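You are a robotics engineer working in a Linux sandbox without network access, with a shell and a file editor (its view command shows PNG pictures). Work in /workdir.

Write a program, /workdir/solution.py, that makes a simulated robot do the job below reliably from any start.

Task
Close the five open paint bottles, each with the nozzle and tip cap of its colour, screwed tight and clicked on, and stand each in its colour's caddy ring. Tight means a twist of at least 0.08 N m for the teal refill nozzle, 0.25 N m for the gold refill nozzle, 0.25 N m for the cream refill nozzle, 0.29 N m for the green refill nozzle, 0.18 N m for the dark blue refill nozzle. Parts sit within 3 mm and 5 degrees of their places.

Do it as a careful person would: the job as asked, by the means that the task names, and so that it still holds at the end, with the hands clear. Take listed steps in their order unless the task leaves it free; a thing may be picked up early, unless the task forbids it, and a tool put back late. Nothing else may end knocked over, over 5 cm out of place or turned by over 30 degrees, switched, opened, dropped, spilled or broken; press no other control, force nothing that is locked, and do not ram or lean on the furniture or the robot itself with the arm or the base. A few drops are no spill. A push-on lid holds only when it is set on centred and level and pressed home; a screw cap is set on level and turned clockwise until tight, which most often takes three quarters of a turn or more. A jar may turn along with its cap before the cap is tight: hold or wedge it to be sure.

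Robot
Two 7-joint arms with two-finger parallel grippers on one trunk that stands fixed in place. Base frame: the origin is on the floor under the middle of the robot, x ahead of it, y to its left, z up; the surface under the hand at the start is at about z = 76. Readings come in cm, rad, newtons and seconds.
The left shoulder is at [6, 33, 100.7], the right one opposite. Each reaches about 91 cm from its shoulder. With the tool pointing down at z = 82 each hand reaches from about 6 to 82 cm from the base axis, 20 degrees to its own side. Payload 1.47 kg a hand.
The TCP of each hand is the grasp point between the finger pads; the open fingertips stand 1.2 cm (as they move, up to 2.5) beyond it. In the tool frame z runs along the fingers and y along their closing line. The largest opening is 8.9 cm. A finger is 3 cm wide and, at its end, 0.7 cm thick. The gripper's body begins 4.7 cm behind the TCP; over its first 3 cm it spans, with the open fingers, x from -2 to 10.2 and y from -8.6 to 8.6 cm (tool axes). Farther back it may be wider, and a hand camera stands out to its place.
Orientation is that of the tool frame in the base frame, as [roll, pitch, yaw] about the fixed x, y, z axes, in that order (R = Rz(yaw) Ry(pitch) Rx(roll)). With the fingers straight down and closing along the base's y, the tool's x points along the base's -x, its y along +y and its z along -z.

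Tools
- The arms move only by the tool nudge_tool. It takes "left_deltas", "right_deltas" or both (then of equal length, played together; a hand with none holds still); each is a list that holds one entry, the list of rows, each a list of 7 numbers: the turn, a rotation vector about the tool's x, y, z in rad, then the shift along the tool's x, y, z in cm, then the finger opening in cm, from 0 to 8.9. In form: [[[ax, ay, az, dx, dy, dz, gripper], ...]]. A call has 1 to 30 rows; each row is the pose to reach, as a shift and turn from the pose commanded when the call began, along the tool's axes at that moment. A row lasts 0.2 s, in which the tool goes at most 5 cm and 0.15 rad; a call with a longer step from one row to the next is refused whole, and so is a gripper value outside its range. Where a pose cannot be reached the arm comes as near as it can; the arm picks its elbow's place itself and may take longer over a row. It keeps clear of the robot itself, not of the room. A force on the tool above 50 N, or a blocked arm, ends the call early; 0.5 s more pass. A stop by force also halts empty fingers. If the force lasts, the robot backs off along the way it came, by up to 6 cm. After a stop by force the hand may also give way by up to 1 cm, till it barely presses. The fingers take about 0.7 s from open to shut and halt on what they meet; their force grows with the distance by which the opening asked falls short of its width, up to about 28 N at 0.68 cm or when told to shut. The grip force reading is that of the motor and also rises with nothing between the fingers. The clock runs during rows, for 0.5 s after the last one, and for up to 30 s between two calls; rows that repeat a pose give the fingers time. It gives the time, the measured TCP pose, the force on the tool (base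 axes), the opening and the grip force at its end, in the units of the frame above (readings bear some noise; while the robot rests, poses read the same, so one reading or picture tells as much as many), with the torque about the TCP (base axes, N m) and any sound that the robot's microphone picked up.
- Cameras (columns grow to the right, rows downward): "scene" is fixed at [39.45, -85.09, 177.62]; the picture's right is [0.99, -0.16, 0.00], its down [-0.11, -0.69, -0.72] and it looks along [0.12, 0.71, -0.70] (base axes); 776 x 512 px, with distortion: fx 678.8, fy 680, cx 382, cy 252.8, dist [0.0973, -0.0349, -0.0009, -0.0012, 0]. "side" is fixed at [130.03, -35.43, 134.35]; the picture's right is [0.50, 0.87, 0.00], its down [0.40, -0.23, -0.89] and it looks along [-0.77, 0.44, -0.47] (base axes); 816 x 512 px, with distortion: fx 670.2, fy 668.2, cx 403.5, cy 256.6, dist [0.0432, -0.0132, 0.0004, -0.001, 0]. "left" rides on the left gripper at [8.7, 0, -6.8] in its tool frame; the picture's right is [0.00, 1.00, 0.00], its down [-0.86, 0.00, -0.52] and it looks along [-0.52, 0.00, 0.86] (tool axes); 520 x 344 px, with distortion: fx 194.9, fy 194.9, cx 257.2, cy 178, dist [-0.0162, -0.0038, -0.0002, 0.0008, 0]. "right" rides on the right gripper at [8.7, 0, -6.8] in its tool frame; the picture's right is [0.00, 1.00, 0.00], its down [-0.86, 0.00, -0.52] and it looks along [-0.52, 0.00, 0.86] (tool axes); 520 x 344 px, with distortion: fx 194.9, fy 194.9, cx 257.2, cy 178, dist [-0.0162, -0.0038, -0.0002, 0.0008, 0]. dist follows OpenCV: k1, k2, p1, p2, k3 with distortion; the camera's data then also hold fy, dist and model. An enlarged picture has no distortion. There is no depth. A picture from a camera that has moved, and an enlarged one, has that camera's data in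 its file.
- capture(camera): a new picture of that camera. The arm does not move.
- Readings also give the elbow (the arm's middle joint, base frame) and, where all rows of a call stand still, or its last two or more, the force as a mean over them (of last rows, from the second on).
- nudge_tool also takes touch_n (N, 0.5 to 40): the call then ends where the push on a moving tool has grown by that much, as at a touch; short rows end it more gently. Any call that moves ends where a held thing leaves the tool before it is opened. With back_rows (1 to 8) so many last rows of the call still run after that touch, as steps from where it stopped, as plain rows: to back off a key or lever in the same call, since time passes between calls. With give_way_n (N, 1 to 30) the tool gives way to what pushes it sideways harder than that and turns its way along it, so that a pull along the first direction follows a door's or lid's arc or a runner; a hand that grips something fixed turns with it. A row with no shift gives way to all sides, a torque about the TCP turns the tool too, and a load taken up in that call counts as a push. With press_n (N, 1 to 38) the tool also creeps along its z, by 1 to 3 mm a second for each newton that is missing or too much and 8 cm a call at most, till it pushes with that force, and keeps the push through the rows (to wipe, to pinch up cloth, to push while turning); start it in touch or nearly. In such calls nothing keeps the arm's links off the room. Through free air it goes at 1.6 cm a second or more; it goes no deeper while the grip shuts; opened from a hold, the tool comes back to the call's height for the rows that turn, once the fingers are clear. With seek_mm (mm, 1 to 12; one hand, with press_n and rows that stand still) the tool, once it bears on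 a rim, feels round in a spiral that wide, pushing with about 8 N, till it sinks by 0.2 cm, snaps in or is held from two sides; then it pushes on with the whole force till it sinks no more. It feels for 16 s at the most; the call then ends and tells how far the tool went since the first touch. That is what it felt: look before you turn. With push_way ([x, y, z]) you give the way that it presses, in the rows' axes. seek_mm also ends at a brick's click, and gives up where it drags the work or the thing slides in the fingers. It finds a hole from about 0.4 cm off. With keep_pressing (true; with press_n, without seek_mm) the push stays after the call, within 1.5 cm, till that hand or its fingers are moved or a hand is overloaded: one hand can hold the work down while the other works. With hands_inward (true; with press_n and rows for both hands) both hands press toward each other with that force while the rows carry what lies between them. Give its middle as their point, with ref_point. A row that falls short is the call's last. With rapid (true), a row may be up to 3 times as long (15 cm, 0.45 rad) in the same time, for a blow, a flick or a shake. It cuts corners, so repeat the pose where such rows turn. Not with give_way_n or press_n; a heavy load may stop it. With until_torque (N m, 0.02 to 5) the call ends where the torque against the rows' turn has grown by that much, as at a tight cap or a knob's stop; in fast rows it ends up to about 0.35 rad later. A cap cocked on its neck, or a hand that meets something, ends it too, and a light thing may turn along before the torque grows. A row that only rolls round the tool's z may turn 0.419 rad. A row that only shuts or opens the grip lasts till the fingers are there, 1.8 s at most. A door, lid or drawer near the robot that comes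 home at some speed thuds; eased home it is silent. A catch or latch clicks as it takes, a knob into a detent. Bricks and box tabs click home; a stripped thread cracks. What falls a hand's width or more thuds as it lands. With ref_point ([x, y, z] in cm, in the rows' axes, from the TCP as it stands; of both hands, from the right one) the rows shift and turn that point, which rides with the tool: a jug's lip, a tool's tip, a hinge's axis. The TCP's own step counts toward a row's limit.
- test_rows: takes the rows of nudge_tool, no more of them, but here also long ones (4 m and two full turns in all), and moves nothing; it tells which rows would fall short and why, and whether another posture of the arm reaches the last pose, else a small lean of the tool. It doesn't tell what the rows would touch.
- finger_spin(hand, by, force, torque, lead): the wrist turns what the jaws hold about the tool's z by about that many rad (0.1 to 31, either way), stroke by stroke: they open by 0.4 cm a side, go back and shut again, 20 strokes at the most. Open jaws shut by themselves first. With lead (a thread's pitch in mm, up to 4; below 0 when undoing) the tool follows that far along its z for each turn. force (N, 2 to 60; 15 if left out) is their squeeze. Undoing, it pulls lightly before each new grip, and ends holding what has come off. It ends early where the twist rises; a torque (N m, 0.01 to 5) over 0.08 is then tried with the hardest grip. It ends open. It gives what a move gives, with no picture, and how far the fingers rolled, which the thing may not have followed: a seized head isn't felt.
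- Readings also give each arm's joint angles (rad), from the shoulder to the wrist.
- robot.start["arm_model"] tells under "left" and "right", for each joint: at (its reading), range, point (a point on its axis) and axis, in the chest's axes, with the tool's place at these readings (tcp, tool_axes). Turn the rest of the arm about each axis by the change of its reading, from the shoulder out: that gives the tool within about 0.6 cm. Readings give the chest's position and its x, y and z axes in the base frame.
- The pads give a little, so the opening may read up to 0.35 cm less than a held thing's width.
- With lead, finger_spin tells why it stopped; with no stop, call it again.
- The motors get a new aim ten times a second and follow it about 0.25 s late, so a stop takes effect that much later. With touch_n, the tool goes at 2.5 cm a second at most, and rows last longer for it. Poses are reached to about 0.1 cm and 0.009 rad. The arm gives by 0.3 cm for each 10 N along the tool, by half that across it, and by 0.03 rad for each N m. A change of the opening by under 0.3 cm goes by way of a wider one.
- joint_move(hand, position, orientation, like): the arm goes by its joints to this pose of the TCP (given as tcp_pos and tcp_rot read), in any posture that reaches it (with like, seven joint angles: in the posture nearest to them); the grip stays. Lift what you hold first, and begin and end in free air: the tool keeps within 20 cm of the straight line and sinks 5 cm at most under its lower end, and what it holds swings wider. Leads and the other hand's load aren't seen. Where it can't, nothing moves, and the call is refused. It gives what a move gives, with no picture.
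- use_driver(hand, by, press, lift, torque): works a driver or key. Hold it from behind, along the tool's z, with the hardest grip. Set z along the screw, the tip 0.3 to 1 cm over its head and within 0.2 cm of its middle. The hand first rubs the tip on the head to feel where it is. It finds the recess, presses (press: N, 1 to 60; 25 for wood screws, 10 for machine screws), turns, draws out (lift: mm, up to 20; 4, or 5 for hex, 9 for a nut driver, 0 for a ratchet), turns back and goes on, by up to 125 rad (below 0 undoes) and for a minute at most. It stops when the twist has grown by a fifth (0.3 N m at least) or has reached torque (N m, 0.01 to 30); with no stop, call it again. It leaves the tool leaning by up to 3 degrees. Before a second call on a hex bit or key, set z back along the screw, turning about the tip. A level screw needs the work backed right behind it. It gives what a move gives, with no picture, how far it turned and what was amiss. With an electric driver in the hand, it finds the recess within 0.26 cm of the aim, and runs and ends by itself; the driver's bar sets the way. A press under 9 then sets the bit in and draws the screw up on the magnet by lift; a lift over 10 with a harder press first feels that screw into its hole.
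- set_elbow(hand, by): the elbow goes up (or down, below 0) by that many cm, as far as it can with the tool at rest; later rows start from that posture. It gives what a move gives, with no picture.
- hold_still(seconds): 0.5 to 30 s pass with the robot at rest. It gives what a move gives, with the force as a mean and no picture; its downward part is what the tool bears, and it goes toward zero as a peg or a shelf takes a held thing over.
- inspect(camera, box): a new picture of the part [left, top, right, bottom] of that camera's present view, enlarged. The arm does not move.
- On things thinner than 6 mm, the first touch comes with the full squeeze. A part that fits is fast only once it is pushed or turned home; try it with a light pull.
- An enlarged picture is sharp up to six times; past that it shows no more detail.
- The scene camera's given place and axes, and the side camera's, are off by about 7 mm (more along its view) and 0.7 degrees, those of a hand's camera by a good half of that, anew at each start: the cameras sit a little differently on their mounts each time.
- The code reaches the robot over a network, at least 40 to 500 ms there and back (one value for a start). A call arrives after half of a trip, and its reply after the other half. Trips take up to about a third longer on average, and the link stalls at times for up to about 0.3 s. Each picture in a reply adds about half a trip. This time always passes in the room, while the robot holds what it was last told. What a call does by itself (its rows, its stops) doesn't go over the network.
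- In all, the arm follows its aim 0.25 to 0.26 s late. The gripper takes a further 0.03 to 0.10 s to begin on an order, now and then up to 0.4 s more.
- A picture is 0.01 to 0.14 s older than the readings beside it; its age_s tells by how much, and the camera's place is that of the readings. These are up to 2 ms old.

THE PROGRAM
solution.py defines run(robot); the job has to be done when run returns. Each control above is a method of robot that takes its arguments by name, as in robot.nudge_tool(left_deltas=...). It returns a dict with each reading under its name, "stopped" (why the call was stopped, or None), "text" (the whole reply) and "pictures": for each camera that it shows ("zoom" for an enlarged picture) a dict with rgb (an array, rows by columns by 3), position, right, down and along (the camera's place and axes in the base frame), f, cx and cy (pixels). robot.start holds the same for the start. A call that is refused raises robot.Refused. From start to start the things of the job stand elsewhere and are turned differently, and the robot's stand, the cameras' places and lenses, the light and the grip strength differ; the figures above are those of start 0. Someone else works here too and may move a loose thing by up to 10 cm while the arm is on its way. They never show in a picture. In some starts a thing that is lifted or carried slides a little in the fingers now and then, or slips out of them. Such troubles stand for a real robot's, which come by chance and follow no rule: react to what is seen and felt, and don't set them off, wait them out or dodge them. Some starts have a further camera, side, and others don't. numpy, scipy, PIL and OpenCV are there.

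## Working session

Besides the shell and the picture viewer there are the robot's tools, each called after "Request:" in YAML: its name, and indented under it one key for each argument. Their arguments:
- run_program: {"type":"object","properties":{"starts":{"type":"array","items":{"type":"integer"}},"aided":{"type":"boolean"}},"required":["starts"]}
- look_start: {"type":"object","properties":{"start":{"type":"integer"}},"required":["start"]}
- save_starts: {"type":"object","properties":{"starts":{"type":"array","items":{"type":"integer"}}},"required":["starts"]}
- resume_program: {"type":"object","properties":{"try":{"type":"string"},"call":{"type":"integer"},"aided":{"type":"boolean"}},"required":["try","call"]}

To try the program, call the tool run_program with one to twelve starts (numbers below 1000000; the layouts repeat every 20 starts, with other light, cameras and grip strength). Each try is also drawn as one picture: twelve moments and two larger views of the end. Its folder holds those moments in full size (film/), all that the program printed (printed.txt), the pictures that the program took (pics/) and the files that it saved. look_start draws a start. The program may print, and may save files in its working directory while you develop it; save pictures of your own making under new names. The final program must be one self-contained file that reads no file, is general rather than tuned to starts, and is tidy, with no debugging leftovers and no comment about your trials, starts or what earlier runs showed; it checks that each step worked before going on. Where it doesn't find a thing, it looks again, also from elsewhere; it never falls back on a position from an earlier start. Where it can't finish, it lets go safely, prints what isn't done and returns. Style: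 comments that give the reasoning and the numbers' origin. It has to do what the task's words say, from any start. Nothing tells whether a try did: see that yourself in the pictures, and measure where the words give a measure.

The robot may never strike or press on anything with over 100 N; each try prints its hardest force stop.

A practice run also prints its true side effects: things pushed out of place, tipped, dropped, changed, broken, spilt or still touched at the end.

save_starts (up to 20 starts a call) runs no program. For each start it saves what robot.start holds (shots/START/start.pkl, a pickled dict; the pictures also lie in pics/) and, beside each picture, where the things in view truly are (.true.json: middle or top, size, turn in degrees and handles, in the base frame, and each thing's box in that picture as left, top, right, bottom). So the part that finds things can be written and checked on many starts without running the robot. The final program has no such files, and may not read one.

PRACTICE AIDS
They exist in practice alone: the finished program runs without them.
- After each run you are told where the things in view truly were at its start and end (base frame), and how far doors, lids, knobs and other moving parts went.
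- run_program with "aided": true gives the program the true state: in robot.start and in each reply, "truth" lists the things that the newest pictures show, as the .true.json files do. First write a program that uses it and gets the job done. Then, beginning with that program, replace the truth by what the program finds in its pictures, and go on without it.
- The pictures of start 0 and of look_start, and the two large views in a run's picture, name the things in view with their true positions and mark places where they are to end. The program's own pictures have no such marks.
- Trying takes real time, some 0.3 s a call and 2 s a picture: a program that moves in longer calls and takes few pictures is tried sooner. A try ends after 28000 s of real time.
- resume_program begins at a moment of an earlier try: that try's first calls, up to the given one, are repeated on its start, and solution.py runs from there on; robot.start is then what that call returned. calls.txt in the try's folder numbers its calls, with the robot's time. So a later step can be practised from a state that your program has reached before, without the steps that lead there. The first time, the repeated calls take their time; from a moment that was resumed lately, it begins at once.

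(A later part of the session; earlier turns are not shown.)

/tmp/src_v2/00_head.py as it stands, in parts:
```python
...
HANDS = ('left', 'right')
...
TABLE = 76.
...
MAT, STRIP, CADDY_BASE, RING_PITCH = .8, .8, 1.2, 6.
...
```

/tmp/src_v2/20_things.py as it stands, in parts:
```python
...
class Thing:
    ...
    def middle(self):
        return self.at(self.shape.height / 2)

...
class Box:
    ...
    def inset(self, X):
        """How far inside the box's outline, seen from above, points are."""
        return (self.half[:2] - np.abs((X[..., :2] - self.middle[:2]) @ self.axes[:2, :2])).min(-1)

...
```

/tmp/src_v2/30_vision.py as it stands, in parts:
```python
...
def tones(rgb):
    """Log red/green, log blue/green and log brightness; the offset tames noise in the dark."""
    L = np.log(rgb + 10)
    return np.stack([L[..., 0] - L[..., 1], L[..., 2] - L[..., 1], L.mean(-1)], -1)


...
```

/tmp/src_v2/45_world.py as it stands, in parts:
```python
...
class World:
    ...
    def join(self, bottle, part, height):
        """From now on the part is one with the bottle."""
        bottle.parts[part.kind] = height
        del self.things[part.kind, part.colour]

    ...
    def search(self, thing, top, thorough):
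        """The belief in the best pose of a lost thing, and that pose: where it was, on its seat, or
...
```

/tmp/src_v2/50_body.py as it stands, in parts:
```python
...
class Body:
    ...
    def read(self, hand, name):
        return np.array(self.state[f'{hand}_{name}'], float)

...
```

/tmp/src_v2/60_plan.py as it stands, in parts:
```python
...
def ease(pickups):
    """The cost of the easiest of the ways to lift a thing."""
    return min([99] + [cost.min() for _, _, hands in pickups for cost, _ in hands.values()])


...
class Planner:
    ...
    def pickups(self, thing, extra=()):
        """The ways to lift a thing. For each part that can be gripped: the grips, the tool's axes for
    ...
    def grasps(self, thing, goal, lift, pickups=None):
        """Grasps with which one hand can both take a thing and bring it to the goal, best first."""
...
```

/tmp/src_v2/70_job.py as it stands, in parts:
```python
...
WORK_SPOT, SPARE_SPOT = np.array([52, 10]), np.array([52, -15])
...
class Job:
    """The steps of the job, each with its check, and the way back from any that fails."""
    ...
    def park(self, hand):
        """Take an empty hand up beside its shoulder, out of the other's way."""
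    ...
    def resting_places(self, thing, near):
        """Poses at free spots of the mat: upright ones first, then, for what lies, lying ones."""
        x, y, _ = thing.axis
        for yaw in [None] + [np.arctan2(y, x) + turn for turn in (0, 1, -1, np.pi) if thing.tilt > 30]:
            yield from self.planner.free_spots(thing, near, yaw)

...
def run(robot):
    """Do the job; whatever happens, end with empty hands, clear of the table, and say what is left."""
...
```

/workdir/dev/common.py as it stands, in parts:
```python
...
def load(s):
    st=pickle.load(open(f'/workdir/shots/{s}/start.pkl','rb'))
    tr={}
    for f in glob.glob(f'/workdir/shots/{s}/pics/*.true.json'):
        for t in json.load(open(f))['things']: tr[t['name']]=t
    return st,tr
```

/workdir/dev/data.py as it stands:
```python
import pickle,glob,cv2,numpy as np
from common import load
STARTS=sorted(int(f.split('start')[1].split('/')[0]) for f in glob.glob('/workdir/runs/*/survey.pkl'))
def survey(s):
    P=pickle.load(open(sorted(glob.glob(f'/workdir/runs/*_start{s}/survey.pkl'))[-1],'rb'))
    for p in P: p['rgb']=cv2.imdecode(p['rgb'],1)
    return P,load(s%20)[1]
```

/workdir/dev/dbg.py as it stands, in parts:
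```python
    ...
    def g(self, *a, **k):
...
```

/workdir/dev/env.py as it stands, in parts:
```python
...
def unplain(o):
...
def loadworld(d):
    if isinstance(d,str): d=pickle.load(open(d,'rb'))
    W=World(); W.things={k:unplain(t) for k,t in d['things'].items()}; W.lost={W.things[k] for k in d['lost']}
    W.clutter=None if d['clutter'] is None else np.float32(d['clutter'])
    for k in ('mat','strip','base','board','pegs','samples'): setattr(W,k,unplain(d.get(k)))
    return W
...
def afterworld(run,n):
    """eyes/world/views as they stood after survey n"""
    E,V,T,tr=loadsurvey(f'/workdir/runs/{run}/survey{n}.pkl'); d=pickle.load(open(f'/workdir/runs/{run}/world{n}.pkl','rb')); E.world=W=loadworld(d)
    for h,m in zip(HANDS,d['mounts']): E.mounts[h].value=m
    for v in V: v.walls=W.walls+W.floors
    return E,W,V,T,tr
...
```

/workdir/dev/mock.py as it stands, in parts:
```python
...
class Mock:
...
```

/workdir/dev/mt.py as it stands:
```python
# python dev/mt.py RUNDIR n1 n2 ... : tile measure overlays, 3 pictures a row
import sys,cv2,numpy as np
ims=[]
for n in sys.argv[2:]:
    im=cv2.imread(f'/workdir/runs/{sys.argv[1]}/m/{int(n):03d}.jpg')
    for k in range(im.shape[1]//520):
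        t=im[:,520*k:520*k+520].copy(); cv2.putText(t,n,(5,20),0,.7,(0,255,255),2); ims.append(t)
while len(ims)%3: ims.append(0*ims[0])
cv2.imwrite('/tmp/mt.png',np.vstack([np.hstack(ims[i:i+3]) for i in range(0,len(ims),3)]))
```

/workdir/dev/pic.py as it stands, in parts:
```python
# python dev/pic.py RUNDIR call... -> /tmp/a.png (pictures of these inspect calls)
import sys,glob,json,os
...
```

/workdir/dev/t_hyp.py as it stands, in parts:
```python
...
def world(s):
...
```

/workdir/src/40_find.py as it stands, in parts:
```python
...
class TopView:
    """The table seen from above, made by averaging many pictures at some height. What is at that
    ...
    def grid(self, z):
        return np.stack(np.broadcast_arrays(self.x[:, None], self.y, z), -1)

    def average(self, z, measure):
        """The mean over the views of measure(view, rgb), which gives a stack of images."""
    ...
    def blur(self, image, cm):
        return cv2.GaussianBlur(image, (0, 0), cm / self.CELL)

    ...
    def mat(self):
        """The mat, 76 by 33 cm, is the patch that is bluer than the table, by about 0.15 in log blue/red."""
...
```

```bash
cd /workdir; free -m; cat /sys/fs/cgroup/memory.max /sys/fs/cgroup/memory.peak /sys/fs/cgroup/memory.events 2>/dev/null; sed -n '458,483p;539,596p' runs/021_start632/log.txt | sed 's/  */ /g; s/\[ /[/g; s/ \]/]/g; s/nudge //; s/\([^0-9]\)0\.\([0-9]\)/\1.\2/g' | grep -v "^ *#[0-9]* t[0-9]* [lr] .*park" | cut -c1-150; python dev/mt.py 021_start632 31
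```

```text
               total        used        free      shared  buff/cache   available
Mem:            3991         308        3749          13         115        3683
Swap:              0           0           0
 > park left (1348)
 #394 t730 l 25r [-.01 0. -2.13 -7.88 27.25 -13.9 2.92] -> [24.04 43.89 112.14] F [-.2, -.2, -.1] T -.05 g 2.92 q7 -.248 
 > park right (1354)
 #395 t736 r 24r [.52 .34 1.93 5.51 -25.8 -22.28 6.88] -> [30.41 -10.71 105.64] F [-.2, .1, -.4] T .0 g 6.86 q7 -.944 
 #396 t742 r 24r [.1 -.61 1.93 -29.99 -4.27 -16.54 6.88] -> [24.12 -44. 112.02] F [.3, .1, -.1] T -.01 g 6.86 q7 -.035 
 #397 t743 joint r -> [23.97 -43.98 112.01] F [.7, .3, .1] T .0 g 6.86 q7 -.171 
 > make_room green bottle (1365)
 > shift cream nozzle (1368)
 > take cream nozzle (1369)
 > clasp cream nozzle (1369)
 #398 t748 r 1r [0. 0. 0. 0. 0. 0. 3.76] -> [23.96 -43.99 112.02] F [.7, .6, -.1] T -.02 g 3.73 q7 -.162 
 #399 t754 r 23r [.15 .67 -.44 33.71 -43.52 26.61 3.76] -> [69.12 -12.39 85.46] F [.3, -.6, -.4] T -.03 g 3.73 q7 1.126 
 M31 cream nozzle moved [0. 0. 0.] turn .0 rate .02/.3 err [.21 .02 -.01] tilt 111.1/111 age 0
 TROUBLE the cream nozzle is not where it should be
> recover (1379)
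 > rescue left (1379)
 > rescue left (1379)
 > park left (1379)
 > rescue right (1379)
 > rescue right (1379)
 > back_out right (1379)
 #401 t755 r 3r [0. 0. 0. .01 0. -1.5 3.76] {'touch_n': 8} -> [68.1 -12.6 86.59] F [.3, -.2, .1] T .03 g 3.73 q7 1.114 
 > park right (1380)
 #402 t758 r 6r [0. -0. 0. -2.94 1.63 -12.1 3.76] -> [58.65 -15.62 94.1] F [-.7, -.1, -.1] T -.04 g 3.73 q7 .803 
 #403 t763 r 19r [-.16 -.67 .44 -18.62 22.56 -38.2 3.76] -> [24.06 -43.94 112.23] F [-.6, -.3, -.4] T -.03 g 3.73 q7 .026 
 #404 t764 joint r -> [24.07 -43.94 112.01] F [-.8, -.2, 1.0] T .0 g 3.73 q7 -.175 
> do green (1557)
 > make_room green bottle (1557)
 > fit_on green bottle (1563)
 > take green bottle (1566)
 > clasp green bottle (1566)
 #488 t879 l 1r [0. 0. 0. 0. 0. 0. 6.88] -> [23.98 44.01 112.01] F [-.3, -.2, -.9] T .03 g 6.86 q7 -.175 
 #489 t883 l 15r [.21 -.49 .8 21.8 23.91 19.9 6.88] -> [51.88 27.59 92.12] F [.2, -.2, .5] T -.01 g 6.86 q7 -.197 
 M32 green bottle moved [-.04 -.09 .1] turn .0 rate .68/1.0 err [.02 .11 .08] tilt .0/0 age 0
 #491 t884 l 2r [-0. -0. 0. .06 .19 .86 6.88] -> [51.45 27.64 91.34] F [-.3, -.3, -.6] T -.02 g 6.86 q7 -.188 
 #492 t888 l 13r [-0. 0. 0. .01 0. 7. 6.88] {'touch_n': 4} -> [48.4 29.39 85.22] F [-.2, .9, .0] T -.03 g 6.86 q7 -.18 
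 #493 t890 l 1r [0. 0. 0. 0. 0. 0. 0.] -> [48.4 29.38 85.23] F [.5, .9, .2] T .04 g 4.32 q7 -.18 
 grasp left cost 1.5 lean -30 dip 30 h 8.4
 #494 t892 l 5r [0. 0. 0. -.6 -0. -1.04 0.] -> [48.38 29.33 86.52] F [-.1, -.1, -.7] T .02 g 4.32 q7 -.187 
 > back_out left (1604)
 #495 t893 l 3r [0. 0. 0. 0. 0. -1.5 0.] {'touch_n': 8} -> [49.02 28.98 87.74] F [.0, .5, -.5] T .01 g 4.32 q7 -.19 
 M33 green bottle moved [.1 .01 .1] turn 1.1 rate .42/.5 err [.05 .07 -.01] tilt 1.2/0 age 0
 grasp left cost 1.5 lean -30 dip 30 h 8.4
 > carry left green bottle 5.15 6.880000000000001 (1608)
 #497 t896 l 9r [0. -0. -0. -4.63 .01 -7.96 0.] -> [49.06 29.05 96.97] F [.4, .6, -.8] T .01 g 4.32 q7 -.244 
 #498 t901 l 19r [-.58 .01 -1.03 14.41 13.73 -8.39 0.] -> [56.66 8.84 97.03] F [-.9, .6, -.6] T -.02 g 4.32 q7 .972 
 #499 t905 l 19r [-.58 -0. -1.02 -5.6 20.67 2.98 0.] -> [64.19 -11.46 97.09] F [-.4, .0, -.6] T .0 g 4.32 q7 2.227 
 #500 t907 l 6r [-0. 0. -0. 2.63 -.02 4.74 0.] -> [64.19 -11.5 91.63] F [.8, -.4, -.4] T .0 g 4.32 q7 2.175 
 > watch right (1634)
 #501 t914 r 29r [1. -.44 2.14 20.21 -34.09 21.47 3.76] -> [53.36 -17.44 90.54] F [-.3, -.6, .0] T .02 g 3.73 q7 .829 
 > insert left (1646)
 > line_up left (1646)
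 M34 green bottle moved [-.06 .04 .01] turn 1.4 rate .29/.5 .70/.5 err [-.01 .13 .04] tilt 1.3/1 age 0
 M34 green ring moved [-.11 .09 -.01] turn .0 rate .41/.8 .37/1.0 
 #504 t917 l 5r [0. -.02 -0. 1.11 -.12 1.3 0.] -> [63.95 -11.21 90.01] F [-.9, -.6, .1] T -.01 g 4.32 q7 2.126 
 M35 green bottle moved [0. -.01 .01] turn .2 rate .44/.5 .48/.7 .28/.5 .71/.5 err [-.02 .07 .09] tilt .3/0 age 0
 M35 green ring moved [0. .01 0.] turn .0 rate .43/.7 .26/.9 .42/.8 .37/1.0 
 #507 t919 l 2r [0. -0. -0. .01 .01 -.02 0.] -> [63.95 -11.2 89.96] F [.1, .2, -.1] T .0 g 4.32 q7 2.124 
 #508 t922 l 11r [0. 0. 0. 1.29 .01 2.2 0.] {'touch_n': 7} -> [64.02 -11.16 87.43] F [.1, .3, -.2] T -.01 g 4.32 q7 2.098 
 #509 t925 l 22r [0. 0. 0. 1.32 .01 2.24 0.] {'touch_n': 7} -> [63.94 -11.14 86.49] F [-.6, -.7, 1.3] T -.01 g 4.32 q7 2.087 stopped in row 14 (left h
 # off commanded [-.04 .03 1.68]
 > let_go left 6.880000000000001 (1670)
 #510 t926 l 1r [0. 0. 0. 0. 0. 0. 6.88] -> [63.94 -11.14 86.47] F [.9, .9, .4] T .01 g 6.83 q7 2.087 
 > back_out left (1672)
 #511 t930 l 9r [0. 0. 0. 0. 0. -6. 6.88] {'touch_n': 8} -> [63.2 -8.17 91.6] F [.3, -.3, -.1] T .03 g 6.83 q7 2.075 
 M36 green bottle moved [-.11 .05 .11] turn .0 rate .59/1.0 .58/1.0 err [-.03 .15 .08] tilt .0/0 age 0
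 > park left (1677)
 #514 t932 l 6r [-0. 0. 0. 2.49 -6.37 -11. 6.88] -> [55.04 -2.37 99.84] F [.1, .1, .1] T .0 g 6.83 q7 2.047 
 #515 t938 l 22r [.4 .43 1.49 39.34 -18.3 -37. 6.88] -> [23.91 43.83 111.8] F [.3, .2, .2] T .02 g 6.83 q7 .279 
 #516 t939 joint l -> [24.02 44.06 112.04] F [.5, .7, -.5] T .03 g 6.83 q7 -.18 
 > park right (1686)
 #517 t946 r 29r [-1. .44 -2.14 8.36 -8.35 -43.46 3.76] -> [23.84 -43.84 112.03] F [.7, -.1, .2] T -.01 g 3.73 q7 -.148 
 # off commanded [-.21 .18 .05]
> do cream (1691)
 > fit_on cream nozzle (1691)
 > shift cream nozzle (1694)
 TROUBLE the cream nozzle cannot be moved
> recover (1695)
 > rescue right (1695)
 > rescue right (1695)
 > park right (1695)
 > rescue left (1695)
 > rescue left (1695)
 > park left (1695)
```

View /tmp/mt.png

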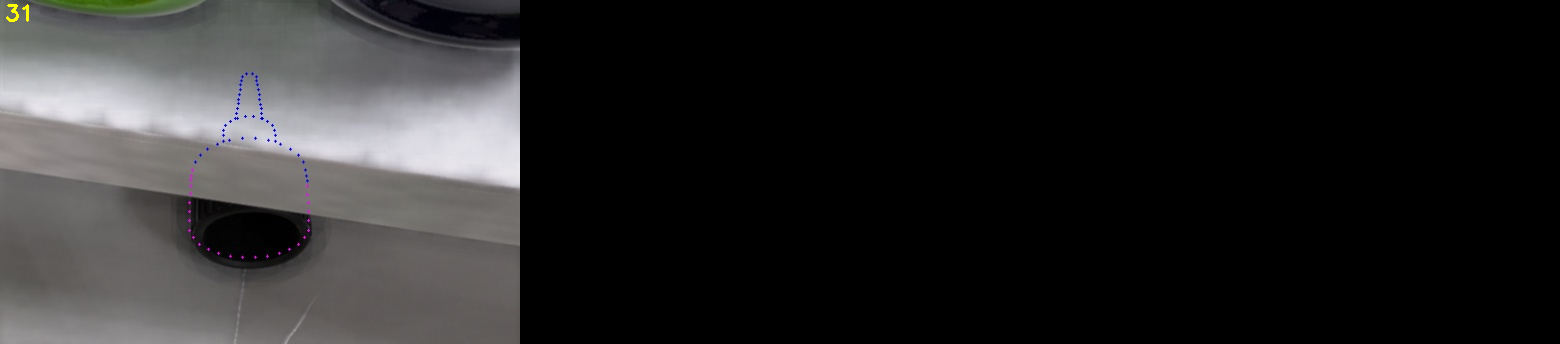

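```bash
cd /workdir; export OMP_NUM_THREADS=1 OPENBLAS_NUM_THREADS=1; cat > /tmp/t4.py <<'E'
exec(open('/workdir/dev/mock.py').read().split("if __name__")[0])
import resource,tracemalloc
def mk(run,n):
    W=loadworld(f'/workdir/runs/{run}/world{n}.pkl'); m=Mock(int(run.split('start')[1])%20); job=m.job=Job(m); job.world=job.eyes.world=job.planner.world=W
    for h in HANDS: job.surveys=0; job.park(h)
    job.surveys=1; return m,job,W
if __name__=='__main__':
    m,job,W=mk('021_start629',1315); c=W.things['cap','green']; tracemalloc.start()
    t0=time.time(); pk=job.planner.pickups(c); print('pickups',ease(pk),[len(g.cost) for g,_,_ in pk],tracemalloc.get_traced_memory()[1]/1e6,time.time()-t0); tracemalloc.reset_peak()
    for goal in job.resting_places(c,SPARE_SPOT):
        t0=time.time(); g=job.planner.grasps(c,goal,2.5,pk); print(len(g),tracemalloc.get_traced_memory()[1]/1e6,time.time()-t0); tracemalloc.reset_peak()
E
timeout 500 python /tmp/t4.py; sed -n 260,268p src/60_plan.py; n=$(grep -n "TROUBLE" runs/021_start625/log.txt | cut -c1-110); echo "$n"
```

```text
pickups 99 [203] 2681.44127 29.16739559173584
0 2.691634 0.00020360946655273438
0 1.016883 0.00011587142944335938
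0 1.017101 7.796287536621094e-05
0 2.693226 0.00016736984252929688
0 1.018003 8.96453857421875e-05
0 1.018155 0.0001418590545654297
0 2.694312 0.00013184547424316406
0 1.019025 0.00010967254638671875
0 1.019275 0.00012493133544921875
0 2.695288 0.0002117156982421875
0 1.020096 7.224082946777344e-05
0 1.020249 5.3882598876953125e-05
0 2.696439 0.0001590251922607422
0 1.021151 9.298324584960938e-05
0 1.021432 8.320808410644531e-05
        """Grasps that hold a standing bottle by its side while the other hand turns above it, best first."""
        grips = Grips(bottle, 'bottle', np.radians([45, 52, 60, 68, 78, 84, 90]), (1.5, 2.2, 2.9, 3.6, 4.3, 5, 6))
        grips.thin_out(grips.cost < 1)
        # The turning hand's TCP ends 13.8 cm over the bottle's foot, and its fingers open to 4.3 cm.
        found, sweep = [], Sweep(bottle.at(13.8), 4.3)
        # There is little room between the table and the turning hand, and it is the same all round.
        balls = carried(padded(grips.opening), *(pose[:, 0] for pose in tool_poses(grips.foot, grips.axis, bottle)))
        room = sweep.distance(balls[..., :3].reshape(-1, 3)).reshape(balls.shape[:2])
        room = np.minimum(room, balls[..., 2] - bottle.foot[2])
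322:    TROUBLE the teal cap is not where it should be
398:    TROUBLE the teal cap is not where it should be
1051:     TROUBLE the teal cap is not where it should be
1125:     TROUBLE the fingers met something on their way to the teal cap
1315:   TROUBLE the dark blue nozzle will not go on
1331:   TROUBLE the right arm was stopped (stopped in row 4 (right hand): the force on the tool passed its lim
1339:   TROUBLE the right arm was stopped (stopped in row 8 (right hand): the force on the tool passed its lim
1419:   TROUBLE the left arm was stopped (stopped in row 22 (left hand): the force on the tool passed its limi
1430:   TROUBLE there is no way to carry the teal cap on
1432:   TROUBLE there is no way to carry the teal cap on
1434:   TROUBLE there is no way to carry the teal cap on
1436:   TROUBLE there is no way to carry the teal cap on
1438:   TROUBLE there is no way to carry the teal cap on
1440:   TROUBLE there is no way to carry the teal cap on
1442:   TROUBLE there is no way to carry the teal cap on
1444:   TROUBLE there is no way to carry the teal cap on
1446:   TROUBLE there is no way to carry the teal cap on
1448:   TROUBLE there is no way to carry the teal cap on
1450:   TROUBLE there is no way to carry the teal cap on
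1452:   TROUBLE there is no way to carry the teal cap on
1454:   TROUBLE there is no way to carry the teal cap on
1456:   TROUBLE there is no way to carry the teal cap on
1458:   TROUBLE there is no way to carry the teal cap on
1460:   TROUBLE there is no way to carry the teal cap on
1462:   TROUBLE there is no way to carry the teal cap on
1464:   TROUBLE there is no way to carry the teal cap on
1471:   TROUBLE there is no way to carry the teal cap on
1473:   TROUBLE there is no way to carry the teal cap on
1475:   TROUBLE there is no way to carry the teal cap on
1477:   TROUBLE there is no way to carry the teal cap on
1479:   TROUBLE there is no way to carry the teal cap on
1481:   TROUBLE there is no way to carry the teal cap on
1483:   TROUBLE there is no way to carry the teal cap on
1485:   TROUBLE there is no way to carry the teal cap on
1487:   TROUBLE there is no way to carry the teal cap on
1489:   TROUBLE there is no way to carry the teal cap on
1491:   TROUBLE there is no way to carry the teal cap on
1493:   TROUBLE there is no way to carry the teal cap on
1495:   TROUBLE there is no way to carry the teal cap on
1497:   TROUBLE there is no way to carry the teal cap on
1499:   TROUBLE there is no way to carry the teal cap on
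1501:   TROUBLE there is no way to carry the teal cap on
1503:   TROUBLE there is no way to carry the teal cap on
1505:   TROUBLE there is no way to carry the teal cap on
1754:     TROUBLE the dark blue nozzle is not where it should be
1827:    TROUBLE the teal bottle is not where it should be
2027: TROUBLE the teal bottle has not been found
2086: TROUBLE the teal bottle has not been found
2145: TROUBLE the teal bottle has not been found
2208:    TROUBLE the teal bottle is not where it should be
2271: TROUBLE the teal bottle has not been found
2330: TROUBLE the teal bottle has not been found
```

```bash
cd /workdir; f(){ sed -n "$1p" runs/021_start625/log.txt | sed 's/  */ /g; s/\[ /[/g; s/ \]/]/g; s/nudge //; s/\([^0-9]\)0\.\([0-9]\)/\1.\2/g; s/stopped in row \([0-9]*\) ([a-z ]*): the force on the tool changed.*/TOUCH\1/' | cut -c1-175; }; grep -n "dark blue\|> survey" runs/021_start625/log.txt | awk -F: '$1>1125 && $1<1250' | cut -c1-150; echo; f 1236,1262; echo ...; f 1303,1345
```

```text
1136:> survey (3332)
1180:    dark blue bottle [37.65  5.52 76.8 ] b 1.74 err [-0.05 -0.28 -0.02] tilt 0.0/0 age 0
1181:    dark blue nozzle [ 51.53 -39.63  76.8 ] b 0.97 err [ 0.03 -0.13  0.8 ] tilt 0.0/0 age 0
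1183:    dark blue cap [39.7  13.19 76.87] b 1.62 err [-0.09 -0.22  0.07] tilt 0.9/0 age 0
1188:    dark blue ring [62.29 -6.01 78.  ] b 1.65 
1189:> do dark blue (3489)
1190: > shift dark blue bottle (3489)
1191:  > take dark blue bottle (3492)
1192:   > clasp dark blue bottle (3492)
1198:    M77 dark blue bottle moved [ 0.14  0.25 -0.02] turn 0.0 rate 0.21/1.0 err [ 0.09 -0.03 -0.04] tilt 0.0/0 age 0
1206:   M78 dark blue bottle moved [-0.1   0.03 -0.2 ] turn 0.3 rate 0.18/0.8 err [0.13 0.08 0.14] tilt 0.4/1 age 0
1208:  > carry right dark blue bottle 2.5 6.880000000000001 (3519)
1212:  > set_down right dark blue bottle 6.880000000000001 (3528)
1213:   M79 dark blue bottle moved [ 0.04  0.02 -0.01] turn 0.3 rate 0.15/0.8 err [0.14 0.06 0.19] tilt 0.3/0 age 0
1221:   M80 dark blue bottle moved [0.11 0.05 0.05] turn 0.0 rate 0.15/1.0 err [0.34 0.08 0.02] tilt 0.0/0 age 0
1225: > fit_on dark blue nozzle (3541)
1226:  > take dark blue nozzle (3541)
1227:   > clasp dark blue nozzle (3541)
1230:    M81 dark blue nozzle moved [ 0.2  -0.07 -0.05] turn 0.0 rate 0.62/1.0 err [ 0.24 -0.2   0.75] tilt 0.0/0 age 0
1238:   M82 dark blue nozzle moved [-0.05  0.03  0.33] turn 3.7 rate 0.66/0.8 err [ 0.2  -0.2   0.43] tilt 3.7/1 age 0
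1240:  > carry right dark blue nozzle 2.7 4.26 (3554)
1247:    M83 dark blue nozzle moved [-0.01 -0.01 -0.01] turn 0.9 rate 0.44/0.8 0.01/0.3 err [ 0.2  -0.05  0.44] tilt 1.2/4 age 0
1248:    M83 dark blue bottle moved [-0.2  -0.12 -0.07] turn 0.0 rate 0.26/0.9 0.25/0.7 err [ 0.14 -0.03 -0.05] tilt 0.0/0 age 0

 > back_out right (3552)
 #1081 t1903 r 3r [0. 0. 0. 0. -0. -1.5 0.] {'touch_n': 8} -> [51.56 -39.71 82.29] F [-.6, .1, -.5] T -.01 g 2.48 q7 .698 
 M82 dark blue nozzle moved [-.05 .03 .33] turn 3.7 rate .66/.8 err [.2 -.2 .43] tilt 3.7/1 age 0
 grasp right cost 1.6 lean 0 dip 0 h 2.7
 > carry right dark blue nozzle 2.7 4.26 (3554)
 #1083 t1909 r 23r [.02 .06 -.51 -15.65 -16.68 -11.89 0.] -> [52.29 -16.86 94.26] F [.3, -.5, -.1] T .0 g 2.48 q7 .672 
 #1084 t1911 r 5r [-0. 0. 0. 4.52 -1.27 .31 0.] -> [57.02 -16.89 94.23] F [.7, .0, -.5] T .01 g 2.48 q7 .698 
 > watch left (3561)
 #1085 t1916 l 23r [-.66 -.9 -1.15 17.7 54.93 15.86 2.92] -> [57.16 -3.25 96.08] F [-.1, .6, .2] T .0 g 2.97 q7 1.169 
 > insert right (3566)
 > line_up right (3566)
 M83 dark blue nozzle moved [-.01 -.01 -.01] turn .9 rate .44/.8 .01/.3 err [.2 -.05 .44] tilt 1.2/4 age 0
 M83 dark blue bottle moved [-.2 -.12 -.07] turn .0 rate .26/.9 .25/.7 err [.14 -.03 -.05] tilt .0/0 age 0
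 #1088 t1919 r 5r [-0. -.02 -0. -.25 .17 1.64 0.] -> [56.74 -17.03 92.53] F [.4, .0, -.5] T -.01 g 2.48 q7 .71 
 M84 dark blue nozzle moved [.01 .01 .01] turn .5 rate .37/.8 .06/.3 .44/.8 .01/.3 err [.22 -.04 .47] tilt .5/3 age 0
 M84 dark blue bottle moved [.02 -.03 -.05] turn .0 rate .17/.8 .28/.7 .24/.9 .40/.7 err [.15 -.07 -.1] tilt .0/0 age 0
 #1091 t1920 r 2r [0. -.01 0. .07 .03 .07 0.] -> [56.89 -17.06 92.57] F [-.5, .2, .1] T -.01 g 2.48 q7 .703 
 #1092 t1923 r 15r [0. 0. 0. -.07 .01 1.7 0.] {'touch_n': 3} -> [56.91 -17.08 92.04] F [-.6, -.7, .1] T .0 g 2.48 q7 .707 TOUCH7
 # off commanded [.03 -.02 1.23]
 #1093 t1925 r 7r [0. 0. 0. .08 -.02 -2.04 0.] -> [56.89 -17.08 94.09] F [.6, .2, .3] T -.03 g 2.48 q7 .693 
 > line_up right (3577)
 M85 dark blue nozzle moved [.02 0. -.01] turn 1.0 rate .35/.8 .07/.3 err [.28 -.13 .53] tilt 1.0/2 age 0
 M85 dark blue bottle moved [.16 -.05 .04] turn .0 rate .12/.9 .04/.8 err [.11 -.02 -2.16] tilt .0/2 age 0
 #1096 t1927 r 5r [-.01 .02 -0. .03 -.04 1.57 0.] -> [56.99 -17.1 92.46] F [.8, -.3, .5] T .02 g 2.48 q7 .717 
 M86 dark blue nozzle moved [.06 -0. -.03] turn .2 rate .34/.8 .17/.3 .33/.8 .03/.3 err [.34 -.15 .54] tilt .1/3 age 0
 M86 dark blue bottle moved [.12 -.05 -.05] turn .0 rate .15/.8 .30/.7 .11/.9 .10/.7 err [.03 .03 -.61] tilt .0/3 age 0
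 #1099 t1929 r 2r [0. 0. 0. .08 .03 .08 0.] -> [57.09 -17.15 92.46] F [-.6, -.4, -.9] T .0 g 2.48 q7 .716 
...
 # off commanded [.05 .02 1.23]
 #1134 t1963 r 7r [0. 0. 0. .07 -.02 -2.06 0.] -> [57.65 -17.31 94.12] F [.5, .0, -.6] T .01 g 2.48 q7 .684 
 > line_up right (3629)
 M96 dark blue nozzle moved [.1 0. -.1] turn 1.6 rate .34/.8 .00/.0 err [.45 -.21 .63] tilt 1.8/1 age 0
 M96 dark blue bottle moved [-.1 .15 0.] turn .0 rate .11/1.0 .22/.7 err [.1 -.04 -2.13] tilt .0/1 age 0
 #1137 t1965 r 5r [-.01 -.03 0. -.22 .19 1.69 0.] -> [57.4 -17.4 92.4] F [-.5, -.8, .1] T -.03 g 2.48 q7 .682 
 M97 dark blue nozzle moved [-.1 0. .08] turn 1.9 rate .34/.8 .00/.0 .30/.8 .06/.3 err [.37 -.18 .49] tilt 2.2/1 age 0
 M97 dark blue bottle moved [-.1 -0. -.05] turn .0 rate .08/.8 .08/.7 .10/1.0 .06/.7 err [.59 .06 -.48] tilt .0/1 age 0
 #1140 t1967 r 2r [0. .03 -0. 0. .01 -.06 0.] -> [57.39 -17.42 92.44] F [-.4, .6, .1] T .0 g 2.48 q7 .696 
 #1141 t1969 r 15r [0. 0. 0. -.06 0. 1.7 0.] {'touch_n': 3} -> [57.54 -17.36 92.03] F [-.4, -.8, .0] T -.03 g 2.48 q7 .698 TOUCH7
 # off commanded [.07 .05 1.28]
 #1142 t1971 r 7r [0. 0. 0. .06 -0. -2.02 0.] -> [57.47 -17.43 94.04] F [-.1, .1, -1.3] T -.01 g 2.48 q7 .686 
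 TROUBLE the dark blue nozzle will not go on
> recover (3640)
 > rescue left (3640)
 > rescue left (3640)
 > back_out left (3640)
 #1143 t1972 l 3r [0. 0. 0. -0. 0. -1.5 2.92] {'touch_n': 8} -> [57.12 -1.94 96.8] F [-1.2, -.1, -.6] T -.03 g 2.97 q7 1.169 
 > park left (3642)
 #1144 t1978 l 22r [.66 .9 1.14 10.01 -33.15 -47.43 2.92] -> [24.17 44.23 111.97] F [.0, .2, .1] T .01 g 2.97 q7 -.187 
 > rescue right (3647)
 > back_out right (3647)
 #1145 t1979 r 3r [0. 0. 0. -0. 0. -1.5 0.] {'touch_n': 8} -> [57.47 -17.4 95.56] F [.0, .1, -.3] T -.01 g 2.48 q7 .679 
 M98 dark blue nozzle moved [.06 -0. -.02] turn .9 rate .31/.8 err [.43 -.09 .61] tilt .8/1 age 0
 > carry right dark blue nozzle 4 4.28 1.5 (3649)
 #1147 t1983 r 14r [-.02 -.01 .5 .06 13.98 6.45 0.] -> [54.73 -31.32 91.32] F [.8, -5.8, 29.8] T -.08 g 2.55 q7 .871 
 # off commanded [.92 -.48 2.26]
 #1148 t1984 r 6r [-.01 -.01 -0. -.4 .12 5.77 0.] -> [54.99 -31.88 90.76] F [-1.4, .6, -.6] T .02 g 2.72 q7 .892 stopped in row 4 (right hand): the force on the tool passed it
 TROUBLE the right arm was stopped (stopped in row 4 (right hand): the force on the tool passed its limit at 59 N (the readings are from after the stop); the commanded pose is
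 > rescue right (3655)
 > back_out right (3655)
 #1149 t1986 r 3r [0. 0. 0. 0. -0. -1.5 0.] {'touch_n': 8} -> [55.18 -31.92 92.4] F [-.3, .1, .2] T .02 g 2.72 q7 .883 
 # off commanded [.28 -.08 .14]
 M99 dark blue nozzle moved [-.28 -.03 -.24] turn 3.3 rate .16/1.0 err [-.04 .65 .18] tilt 1.6/29 age 0
 > carry right dark blue nozzle 4 4.5200000000000005 1.5 (3658)
 #1151 t1989 r 9r [-.02 .01 -.02 -.43 .38 8.65 0.] -> [57.06 -33.39 89.46] F [-.6, .9, 1.6] T -.04 g 2.68 q7 .904 stopped in row 8 (right hand): the force on the tool passed i
 TROUBLE the right arm was stopped (stopped in row 8 (right hand): the force on the tool passed its limit at 57 N (the readings are from after the stop); the commanded pose is
 #1152 t1990 r 21r [0. 0. 0. -.72 .35 5.95 0.] {'touch_n': 3} -> [57.06 -33.52 89.42] F [1.0, .0, 1.8] T -.02 g 2.68 q7 .897 TOUCH3
 # off commanded [0. -.13 5.96]
 > let_go right 4.38 (3662)
 #1153 t1991 r 1r [0. 0. 0. 0. 0. 0. 4.38] -> [56.96 -33.46 89.41] F [.2, .0, -.1] T .01 g 4.35 q7 .909 
 > back_out right (3663)
 #1154 t1992 r 3r [0. 0. 0. -0. -.01 -1.5 4.38] {'touch_n': 8} -> [56.78 -33.4 90.94] F [.0, -.2, .7] T .01 g 4.35 q7 .897 
```

```bash
cd /workdir; export OMP_NUM_THREADS=1 OPENBLAS_NUM_THREADS=1; f(){ sed -n "$1p" runs/021_start625/log.txt | sed 's/  */ /g; s/\[ /[/g; s/ \]/]/g; s/nudge //; s/\([^0-9]\)0\.\([0-9]\)/\1.\2/g; s/stopped in row \([0-9]*\) ([a-z ]*): the force on the tool changed.*/TOUCH\1/' | cut -c1-165; }; grep -n "teal cap \[\|dark blue nozzle \[" runs/021_start625/log.txt | cut -c1-110; f 1400,1428; python - <<'E'
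exec(open('/workdir/dev/env.py').read())
import re
for f in sorted(glob.glob('/workdir/runs/021_start625/world*.pkl'),key=lambda f:int(re.search(r'world(\d+)',f)[1]))[:7]:
    W=loadworld(f); print(f[-13:],W.mat.middle,W.mat.inset(np.array([51.5,-39.5,76])))
E
```

```text
51:    dark blue nozzle [ 77.25 -35.35  77.59] b 0.94 err [24.89  2.38 -1.24] tilt 110.5/0 age 0
52:    teal cap [41.11 -2.01 76.8 ] b 1.65 err [ 0.01 -0.21  0.  ] tilt 0.0/0 age 0
212:    dark blue nozzle [ 76.94 -38.32  77.66] b 1.02 err [24.98  3.09 -1.18] tilt 110.8/0 age 0
213:    teal cap [ 27.07 -31.15  76.  ] b 0.26 err [  1.37 -27.15  76.5 ] tilt 0.0/90 age 0
380:    dark blue nozzle [ 76.91 -38.35  77.64] b 0.97 err [24.98  3.08 -1.19] tilt 110.4/0 age 0
381:    teal cap [62.57 20.49 78.64] b 0.95 err [35.86 24.05 78.03] tilt 90.1/90 age 0
458:    teal cap [63.51 16.14 78.63] b 0.70 err [38.37 21.08 78.03] tilt 90.1/90 age 0
1107:    dark blue nozzle [ 76.98 -38.45  77.65] b 0.88 err [25.03  2.97 -1.2 ] tilt 110.8/0 age 0
1108:    teal cap [59.81 18.16 78.6 ] b 0.79 err [34.54 21.14 78.  ] tilt 90.1/90 age 0
1181:    dark blue nozzle [ 51.53 -39.63  76.8 ] b 0.97 err [ 0.03 -0.13  0.8 ] tilt 0.0/0 age 0
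1182:    teal cap [60.44 16.48 78.63] b 0.67 err [34.41 21.53 78.03] tilt 90.0/90 age 0
1393:    dark blue nozzle [ 62.1  -41.27  78.39] b 1.75 err [ 0.05 -0.12  0.01] tilt 108.9/96 age 0
1394:    teal cap [60.54 16.39 78.6 ] b 0.62 err [34.52 21.44 78.  ] tilt 89.9/90 age 0
1560:    dark blue nozzle [ 62.05 -41.34  78.42] b 1.89 err [ 0.02 -0.17  0.03] tilt 109.1/96 age 0
1561:    teal cap [49.68 25.41 78.62] b 0.97 err [24.12 28.32 78.03] tilt 90.0/90 age 0
1812:    dark blue nozzle [38.15  2.21 88.24] b 1.52 err [-0.03 -0.12 -0.07] tilt 3.7/0 age 0
1813:    teal cap [49.52 25.59 78.58] b 1.04 err [24.03 28.51 77.98] tilt 90.2/90 age 0
1881:    dark blue nozzle [38.2   1.95 88.3 ] b 1.12 err [-0.03 -0.2  -0.  ] tilt 1.8/0 age 0
1882:    teal cap [49.99 24.7  78.63] b 0.66 err [24.1  27.62 78.04] tilt 89.9/90 age 0
2079:    teal cap [49.93 24.58 78.62] b 0.75 err [23.99 27.5  78.02] tilt 90.0/90 age 0
2138:    teal cap [49.97 24.6  78.62] b 0.75 err [24.03 27.53 78.02] tilt 89.8/90 age 0
2196:    teal cap [50.04 24.54 78.65] b 0.78 err [24.07 27.48 78.05] tilt 90.0/90 age 0
2264:    teal cap [49.92 24.56 78.62] b 0.72 err [23.96 27.49 78.02] tilt 89.9/90 age 0
2323:    teal cap [48.24 26.62 78.68] b 0.72 err [21.47 30.37 78.08] tilt 90.1/90 age 0
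 dark blue ring [62.33 -6. 78.] b 1.76 
> do teal (3811)
 > fit_on teal cap (3811)
 > take teal cap (3835)
 > clasp teal cap (3835)
 #1239 t2109 l 20r [0. 0. -1.57 26.75 36.02 23.33 2.92] -> [60.26 17.47 88.61] F [-.3, -.9, -.2] T .0 g 2.97 q7 2.405 
 M100 teal cap moved [.04 -.82 .01] turn 1.7 rate .33/.5 err [34.55 20.61 78.01] tilt 90.4/90 age 0
 #1241 t2110 l 2r [0. -.01 .03 -.54 -.08 1.05 2.92] -> [60.26 16.93 87.6] F [.5, -.4, -.7] T -.01 g 2.97 q7 2.395 
 #1242 t2114 l 13r [0. 0. 0. 0. 0. 7. 2.92] {'touch_n': 4} -> [60.35 16.91 80.59] F [-1.1, .2, -.2] T -.01 g 2.97 q7 2.457 
 #1243 t2115 l 1r [0. 0. 0. 0. 0. 0. 0.] -> [60.38 17.07 80.61] F [.5, 3.4, 1.2] T .3 g .85 q7 2.464 
 grasp left cost 5.3 lean 90 dip 0 h 1.2
 #1244 t2117 l 5r [0. 0. 0. -.01 0. -1.2 0.] -> [60.28 16.9 81.73] F [1.2, -.8, -3.5] T .02 g .85 q7 2.436 
 > back_out left (3858)
 #1245 t2120 l 7r [0. 0. 0. -.02 .01 -4.5 0.] {'touch_n': 8} -> [60.3 16.99 86.28] F [-.8, 1.1, -3.3] T -.02 g .85 q7 2.398 
 M101 teal cap moved [.01 -0. 0.] turn .2 rate .00/.0 err [34.6 20.56 83.67] tilt 90.7/90 age 0
 grasp left cost 5.3 lean 90 dip 0 h 1.2
 > carry left teal cap 3.6 2.92 (3863)
 #1247 t2123 l 12r [0. -0. 0. 2.01 -7.38 -10.67 0.] -> [52.62 16.92 96.93] F [.4, -.8, -3.7] T -.01 g .85 q7 2.241 
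 #1248 t2128 l 25r [-1.06 1.31 1.07 -3.59 -9.16 .04 0.] -> [46.35 12.92 99.41] F [.1, 2.6, 4.5] T .07 g 1.19 q7 2.763 stopped in row 22 (left hand): the force on the
 TROUBLE the left arm was stopped (stopped in row 22 (left hand): the force on the tool passed its limit at 53 N (the readings are from after the stop); the commande
> recover (3878)
 > rescue right (3878)
 > rescue right (3878)
 > park right (3878)
 > rescue left (3878)
 > back_out left (3878)
 #1249 t2130 l 3r [0. 0. 0. 0. -0. -1.5 0.] {'touch_n': 8} -> [45.2 12.36 99.67] F [.0, 4.7, 7.2] T .25 g 1.19 q7 2.766 
 # off commanded [.06 .33 .21]
 M102 teal cap moved [.02 -0. .02] turn .0 rate .05/.4 err [21.16 17.39 98.89] tilt 14.3/90 age 0
5/world84.pkl [ 52.93 -31.14  75.9 ] 15.032443166171797
/world239.pkl [ 52.75 -31.18  75.9 ] 15.251025641025594
/world394.pkl [ 52.64 -31.13  75.9 ] 15.394099000288428
/world483.pkl [ 52.78 -31.15  75.9 ] 15.21834295135998
/world960.pkl [ 52.8  -31.14  75.9 ] 15.1605749697754
world1050.pkl [ 52.33 -31.15  75.9 ] 15.741807587726333
world1238.pkl [ 52.8  -31.08  75.9 ] 15.163344859116961
```

```bash
cd /workdir; sed -n 71,192p src/40_find.py
```

```text
        kernel = np.float32(rim / rim.sum() - .5 * round_it / round_it.sum())
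        maps = [self.blur(cv2.filter2D(self.layer(5.1)[colour], -1, kernel), .3) for colour in COLOURS]
        best = []
        for yaw in np.radians(np.arange(0, 360, 2.)):
            step = heading(yaw)[:2] * RING_PITCH / self.CELL
            score = sum(np.roll(m, np.int32(np.round((2 - k) * step)), (0, 1)) for k, m in enumerate(maps))
            best.append((score.max(), yaw, *np.unravel_index(score.argmax(), score.shape)))
        _, yaw, i, j = max(best)
        middle = np.array([self.x[i], self.y[j], TABLE + MAT + CADDY_BASE])
        return [Thing('ring', colour, middle + (k - 2) * RING_PITCH * heading(yaw))
                for k, colour in enumerate(COLOURS)]

    def slab(self, mask, length, width, top):
        """The box of this size whose sides run along most of the outline of a mask's largest patch, or
        None. Sun spots and things at its edge then do not shift it."""
        mask = np.uint8(ndimage.binary_opening(mask, np.ones((5, 5))))
        if not mask.any():
            return None
        j, i = max(cv2.findContours(mask, cv2.RETR_EXTERNAL, cv2.CHAIN_APPROX_NONE)[-2], key=len)[:, 0].T
        X = self.grid(top)[i, j]
        middle = X.mean(0)

        def sides(yaw, size):
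            """How much of the outline lies on two sides that far apart, and the shift that centres them."""
            along, shifts = (X - middle) @ heading(yaw), np.arange(-size / 3, size / 3, .1)
            middles = np.r_[along - (size - self.CELL) / 2, along + (size - self.CELL) / 2]
            counts = ndimage.gaussian_filter1d(np.float32(np.histogram(middles, shifts)[0]), 2.5)
            return np.r_[counts.max(), (shifts[counts.argmax()] + .05) * heading(yaw)]

        yaws = np.radians(np.arange(0, 180, .25))
        fits = np.array([sides(yaw, length) + sides(yaw + np.pi / 2, width) for yaw in yaws])
        best = fits[:, 0].argmax()
        return upright_box(middle + fits[best, 1:], yaws[best], length, width, TABLE - 1, top)

    def mat(self):
        """The mat, 76 by 33 cm, is the patch that is bluer than the table, by about 0.15 in log blue/red."""
        def measure(view, rgb):
            tone = tones(rgb)
            grey = (np.abs(tone - view.grey) < [.15, .2, .7]).all(-1)
            return [grey, grey * (tone[..., 1] - tone[..., 0])]
        share, blue = self.average(TABLE + MAT, measure)
        blue = self.blur(blue, .3) / (self.blur(share, .3) + .01)
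        plain = (share > .5) & (self.grid(0.)[..., 0] < 80)
        low, high = np.percentile(blue[plain], [25, 85])
        return self.slab(plain & (blue > (low + high) / 2), 76, 33, TABLE + MAT)

    def strip(self, free):
        """The peg strip, 23 by 3.6 cm: the largest patch of wood among the cells that `free` allows."""
        def measure(view, rgb):
            red, blue, _ = np.moveaxis(tones(rgb) - view.grey, -1, 0)
            return [(red > .12) & (blue < -.12)]
        z = TABLE + MAT + STRIP
        return self.slab((self.average(z, measure)[0] > .55) & free(self.grid(z)), 23, 3.6, z)


def stereo(views):
    """Points on edges and texture, from three wide views a few cm apart (a plane sweep)."""
    def detail(view):
        light = np.log(np.float32(view.rgb[:240]).mean(-1) + 10)
        return cv2.GaussianBlur(light, (0, 0), .7) - cv2.GaussianBlur(light, (0, 0), 3)

    def lens(view):
        return np.array([[view.f, 0, view.centre[0]], [0, view.f, view.centre[1]], [0, 0, 1]])

    first, (eye, axes), (own, *others) = views[0], views[0].camera(), map(detail, views)
    v, u = np.nonzero(cv2.Canny(np.uint8(np.clip(128 + 300 * own, 0, 255)), 25, 50))
    # Inverse depths from 110 to 11 cm, in steps of about half a pixel of parallax.
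    nearness = np.arange(1 / 110, 1 / 11, 1 / 1100)
    cost = np.zeros((len(nearness), len(u)), np.float32)
    for view, other in zip(views[1:], others):
        origin, turned = view.camera()
        for k, near in enumerate(nearness):
            H = lens(view) @ turned.T @ (axes + near * np.outer(eye - origin, UP)) @ np.linalg.inv(lens(first))
            moved = cv2.warpPerspective(other, H, own.shape[::-1], flags=cv2.INTER_LINEAR | cv2.WARP_INVERSE_MAP)
            cost[k] += cv2.blur((moved - own) ** 2, (7, 7))[v, u]
    k, n = np.clip(cost.argmin(0), 1, len(cost) - 2), np.arange(len(u))
    before, best, after = cost[k - 1, n], cost[k, n], cost[k + 1, n]
    rival = np.where(np.abs(np.arange(len(cost))[:, None] - k) > 4, cost, np.inf).min(0)
    near = nearness[k] + np.clip(.5 * (before - after) / (before + after - 2 * best + 1e-9), -1, 1) / 1100
    X = eye + np.c_[(np.c_[u, v] - first.centre) / first.f, np.ones(len(u))] / near[:, None] @ axes.T
    # Keep clear matches only, and none so low that they may be stains or the small parts.
    X = X[(best < .35 * rival) & (best < .5 * cv2.blur(own ** 2, (7, 7))[v, u]) & (X[:, 2] > TABLE + 4.5)]
    return X[np.all([view.shows(X) for view in views], 0)]


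def find_board(points, views):
    """The raised board behind the mat: its front is the longest straight edge 7 to 11 cm up."""
    X = points[np.abs(points[:, 2] - TABLE - 9) < 2]
    cells = np.unique(np.round(X[:, :2] * 2), axis=0) / 2
    lines = []
    for yaw in np.radians(np.arange(-30, 30, .5)):
        counts, edges = np.histogram(cells @ heading(yaw)[:2], np.arange(20, 110, .5))
        counts = np.convolve(counts, [1, 1, 1], 'same')
        lines.append((counts.max(), yaw, edges[counts.argmax()] + .25))
    count, yaw, depth = max(lines)
    if count < 100:
        return None
    X = X[np.abs(X @ heading(yaw) - depth) < 1]
    along = heading(yaw + np.pi / 2)
    # Other things may lie on that line too: keep the longest run without a gap of 8 cm.
    run = np.sort(X @ along)
    run = max(np.split(run, 1 + np.flatnonzero(np.diff(run) > 8)), key=np.ptp)
    ends, top = run[[0, -1]], np.median(X[:, 2])
    # Stereo is good to 1 cm. The views from all round sharpen that: near each end, look for the line
    # where the lit top meets the darker front in all of them.
    dx, dz = np.meshgrid(np.arange(-1.5, 1.5, .1), np.arange(-1.5, 1.5, .1))
    found = []
    for part in (.25, .75):
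        middle = heading(yaw) * depth + along * (ends[0] + part * np.ptp(ends)) + UP * top
        lines = middle + dx[..., None] * heading(yaw) + dz[..., None] * UP
        lines = lines.reshape(-1, 1, 3) + np.linspace(-10, 10, 15)[:, None] * along
        score = np.zeros(len(lines))
        for view in views:
            seen = view.shows(lines[len(lines) // 2])
            lit, dark = (tones(view.sample(view.pixels(lines + s * (heading(yaw) + UP))))[..., 2] for s in (.15, -.15))
            score += np.clip(lit - dark, 0, .25) @ seen
        found.append(lines[score.argmax()].mean(0))
    yaw = np.arctan2(found[0][0] - found[1][0], found[1][1] - found[0][1])
    front = np.mean(found, 0)
    # It is some 30 cm deep and 3.3 cm thick.
    return upright_box(front + 15 * heading(yaw), yaw, 30, np.ptp(ends) + 1, front[2] - 3.3, front[2])
```

```bash
cd /workdir; export OMP_NUM_THREADS=1 OPENBLAS_NUM_THREADS=1; python - <<'E'
exec(open('/workdir/dev/env.py').read())
import re,collections
D=collections.defaultdict(list)
for d in sorted(glob.glob('/workdir/runs/0[12]*_start*')):
    if d.split('/')[-1]<'016': continue
    s=int(d.split('start')[1])
    for f in sorted(glob.glob(d+'/world*.pkl'),key=lambda f:int(re.search(r'world(\d+)',f)[1]))[:3]:
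        w=pickle.load(open(f,'rb')); m=unplain(w['mat']); b=unplain(w['board']); st=unplain(w['strip'])
        D[s%20].append('%d:%.1f,%.1f'%(s,*m.middle[:2]))
for l in sorted(D): print(l,' '.join(D[l]))
E,W,V,T,tr=afterworld('021_start625',84)
top=TopView(V)
def measure(view, rgb):
    tone = tones(rgb)
    grey = (np.abs(tone - view.grey) < [.15, .2, .7]).all(-1)
    return [grey, grey * (tone[..., 1] - tone[..., 0])]
share, blue = top.average(TABLE + MAT, measure)
blue = top.blur(blue, .3) / (top.blur(share, .3) + .01)
plain = (share > .5) & (top.grid(0.)[..., 0] < 80)
low, high = np.percentile(blue[plain], [25, 85]); print(low,high)
rgb=top.average(TABLE+MAT,lambda v,rgb:np.moveaxis(rgb,-1,0))
im=[np.moveaxis(rgb,0,-1)[...,::-1], np.repeat(np.clip((blue-low)/(high-low)*128+64,0,255)[...,None]*plain[...,None],3,2), np.repeat(255.*(plain&(blue>(low+high)/2))[...,None],3,2)]
cv2.imwrite('/tmp/a.png',np.uint8(np.hstack([i[::-1,::-1] for i in im])))
E
```

```text
0 400:57.4,15.2 400:57.4,15.2 600:57.4,15.2 600:57.4,15.3 620:57.6,14.8 620:57.6,14.8
1 401:53.3,5.1 401:53.4,5.1
2 402:54.0,11.6 622:54.1,11.4 622:54.1,11.4
3 503:59.1,11.0
5 405:52.7,6.1 605:53.0,6.3 605:52.8,6.4 605:52.9,6.3 625:52.9,-31.1 625:52.7,-31.2 625:52.6,-31.1
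6 406:57.9,-4.3 406:58.0,-4.2 626:57.7,-4.5
9 409:63.6,4.9 609:63.6,5.1 609:63.5,5.2 609:63.6,5.2 629:63.3,5.2 629:63.3,5.2 629:63.3,5.1
10 510:58.7,-5.6 510:58.6,-5.6 510:58.6,-5.6
11 411:58.4,-0.2 611:58.5,-0.3 611:58.5,-0.3 631:58.6,-0.2 631:58.6,-0.1
12 632:54.7,-5.0 632:54.7,-5.0 632:54.7,-5.1
13 413:53.6,5.4 413:53.6,5.3
14 414:58.5,-0.1 414:58.4,-0.2 634:58.5,0.3 634:58.5,0.2
15 415:58.4,0.1 415:58.4,0.2 515:58.3,-0.2
16 516:48.5,10.0 516:48.6,10.1 516:48.6,10.0 636:48.7,9.8 636:48.7,9.8
18 418:54.3,10.2
19 419:61.3,17.7 619:61.4,17.5 619:61.3,17.6 619:61.4,17.6 639:61.2,17.4 639:61.3,17.4
-0.22848683968186378 -0.06584468670189382
```

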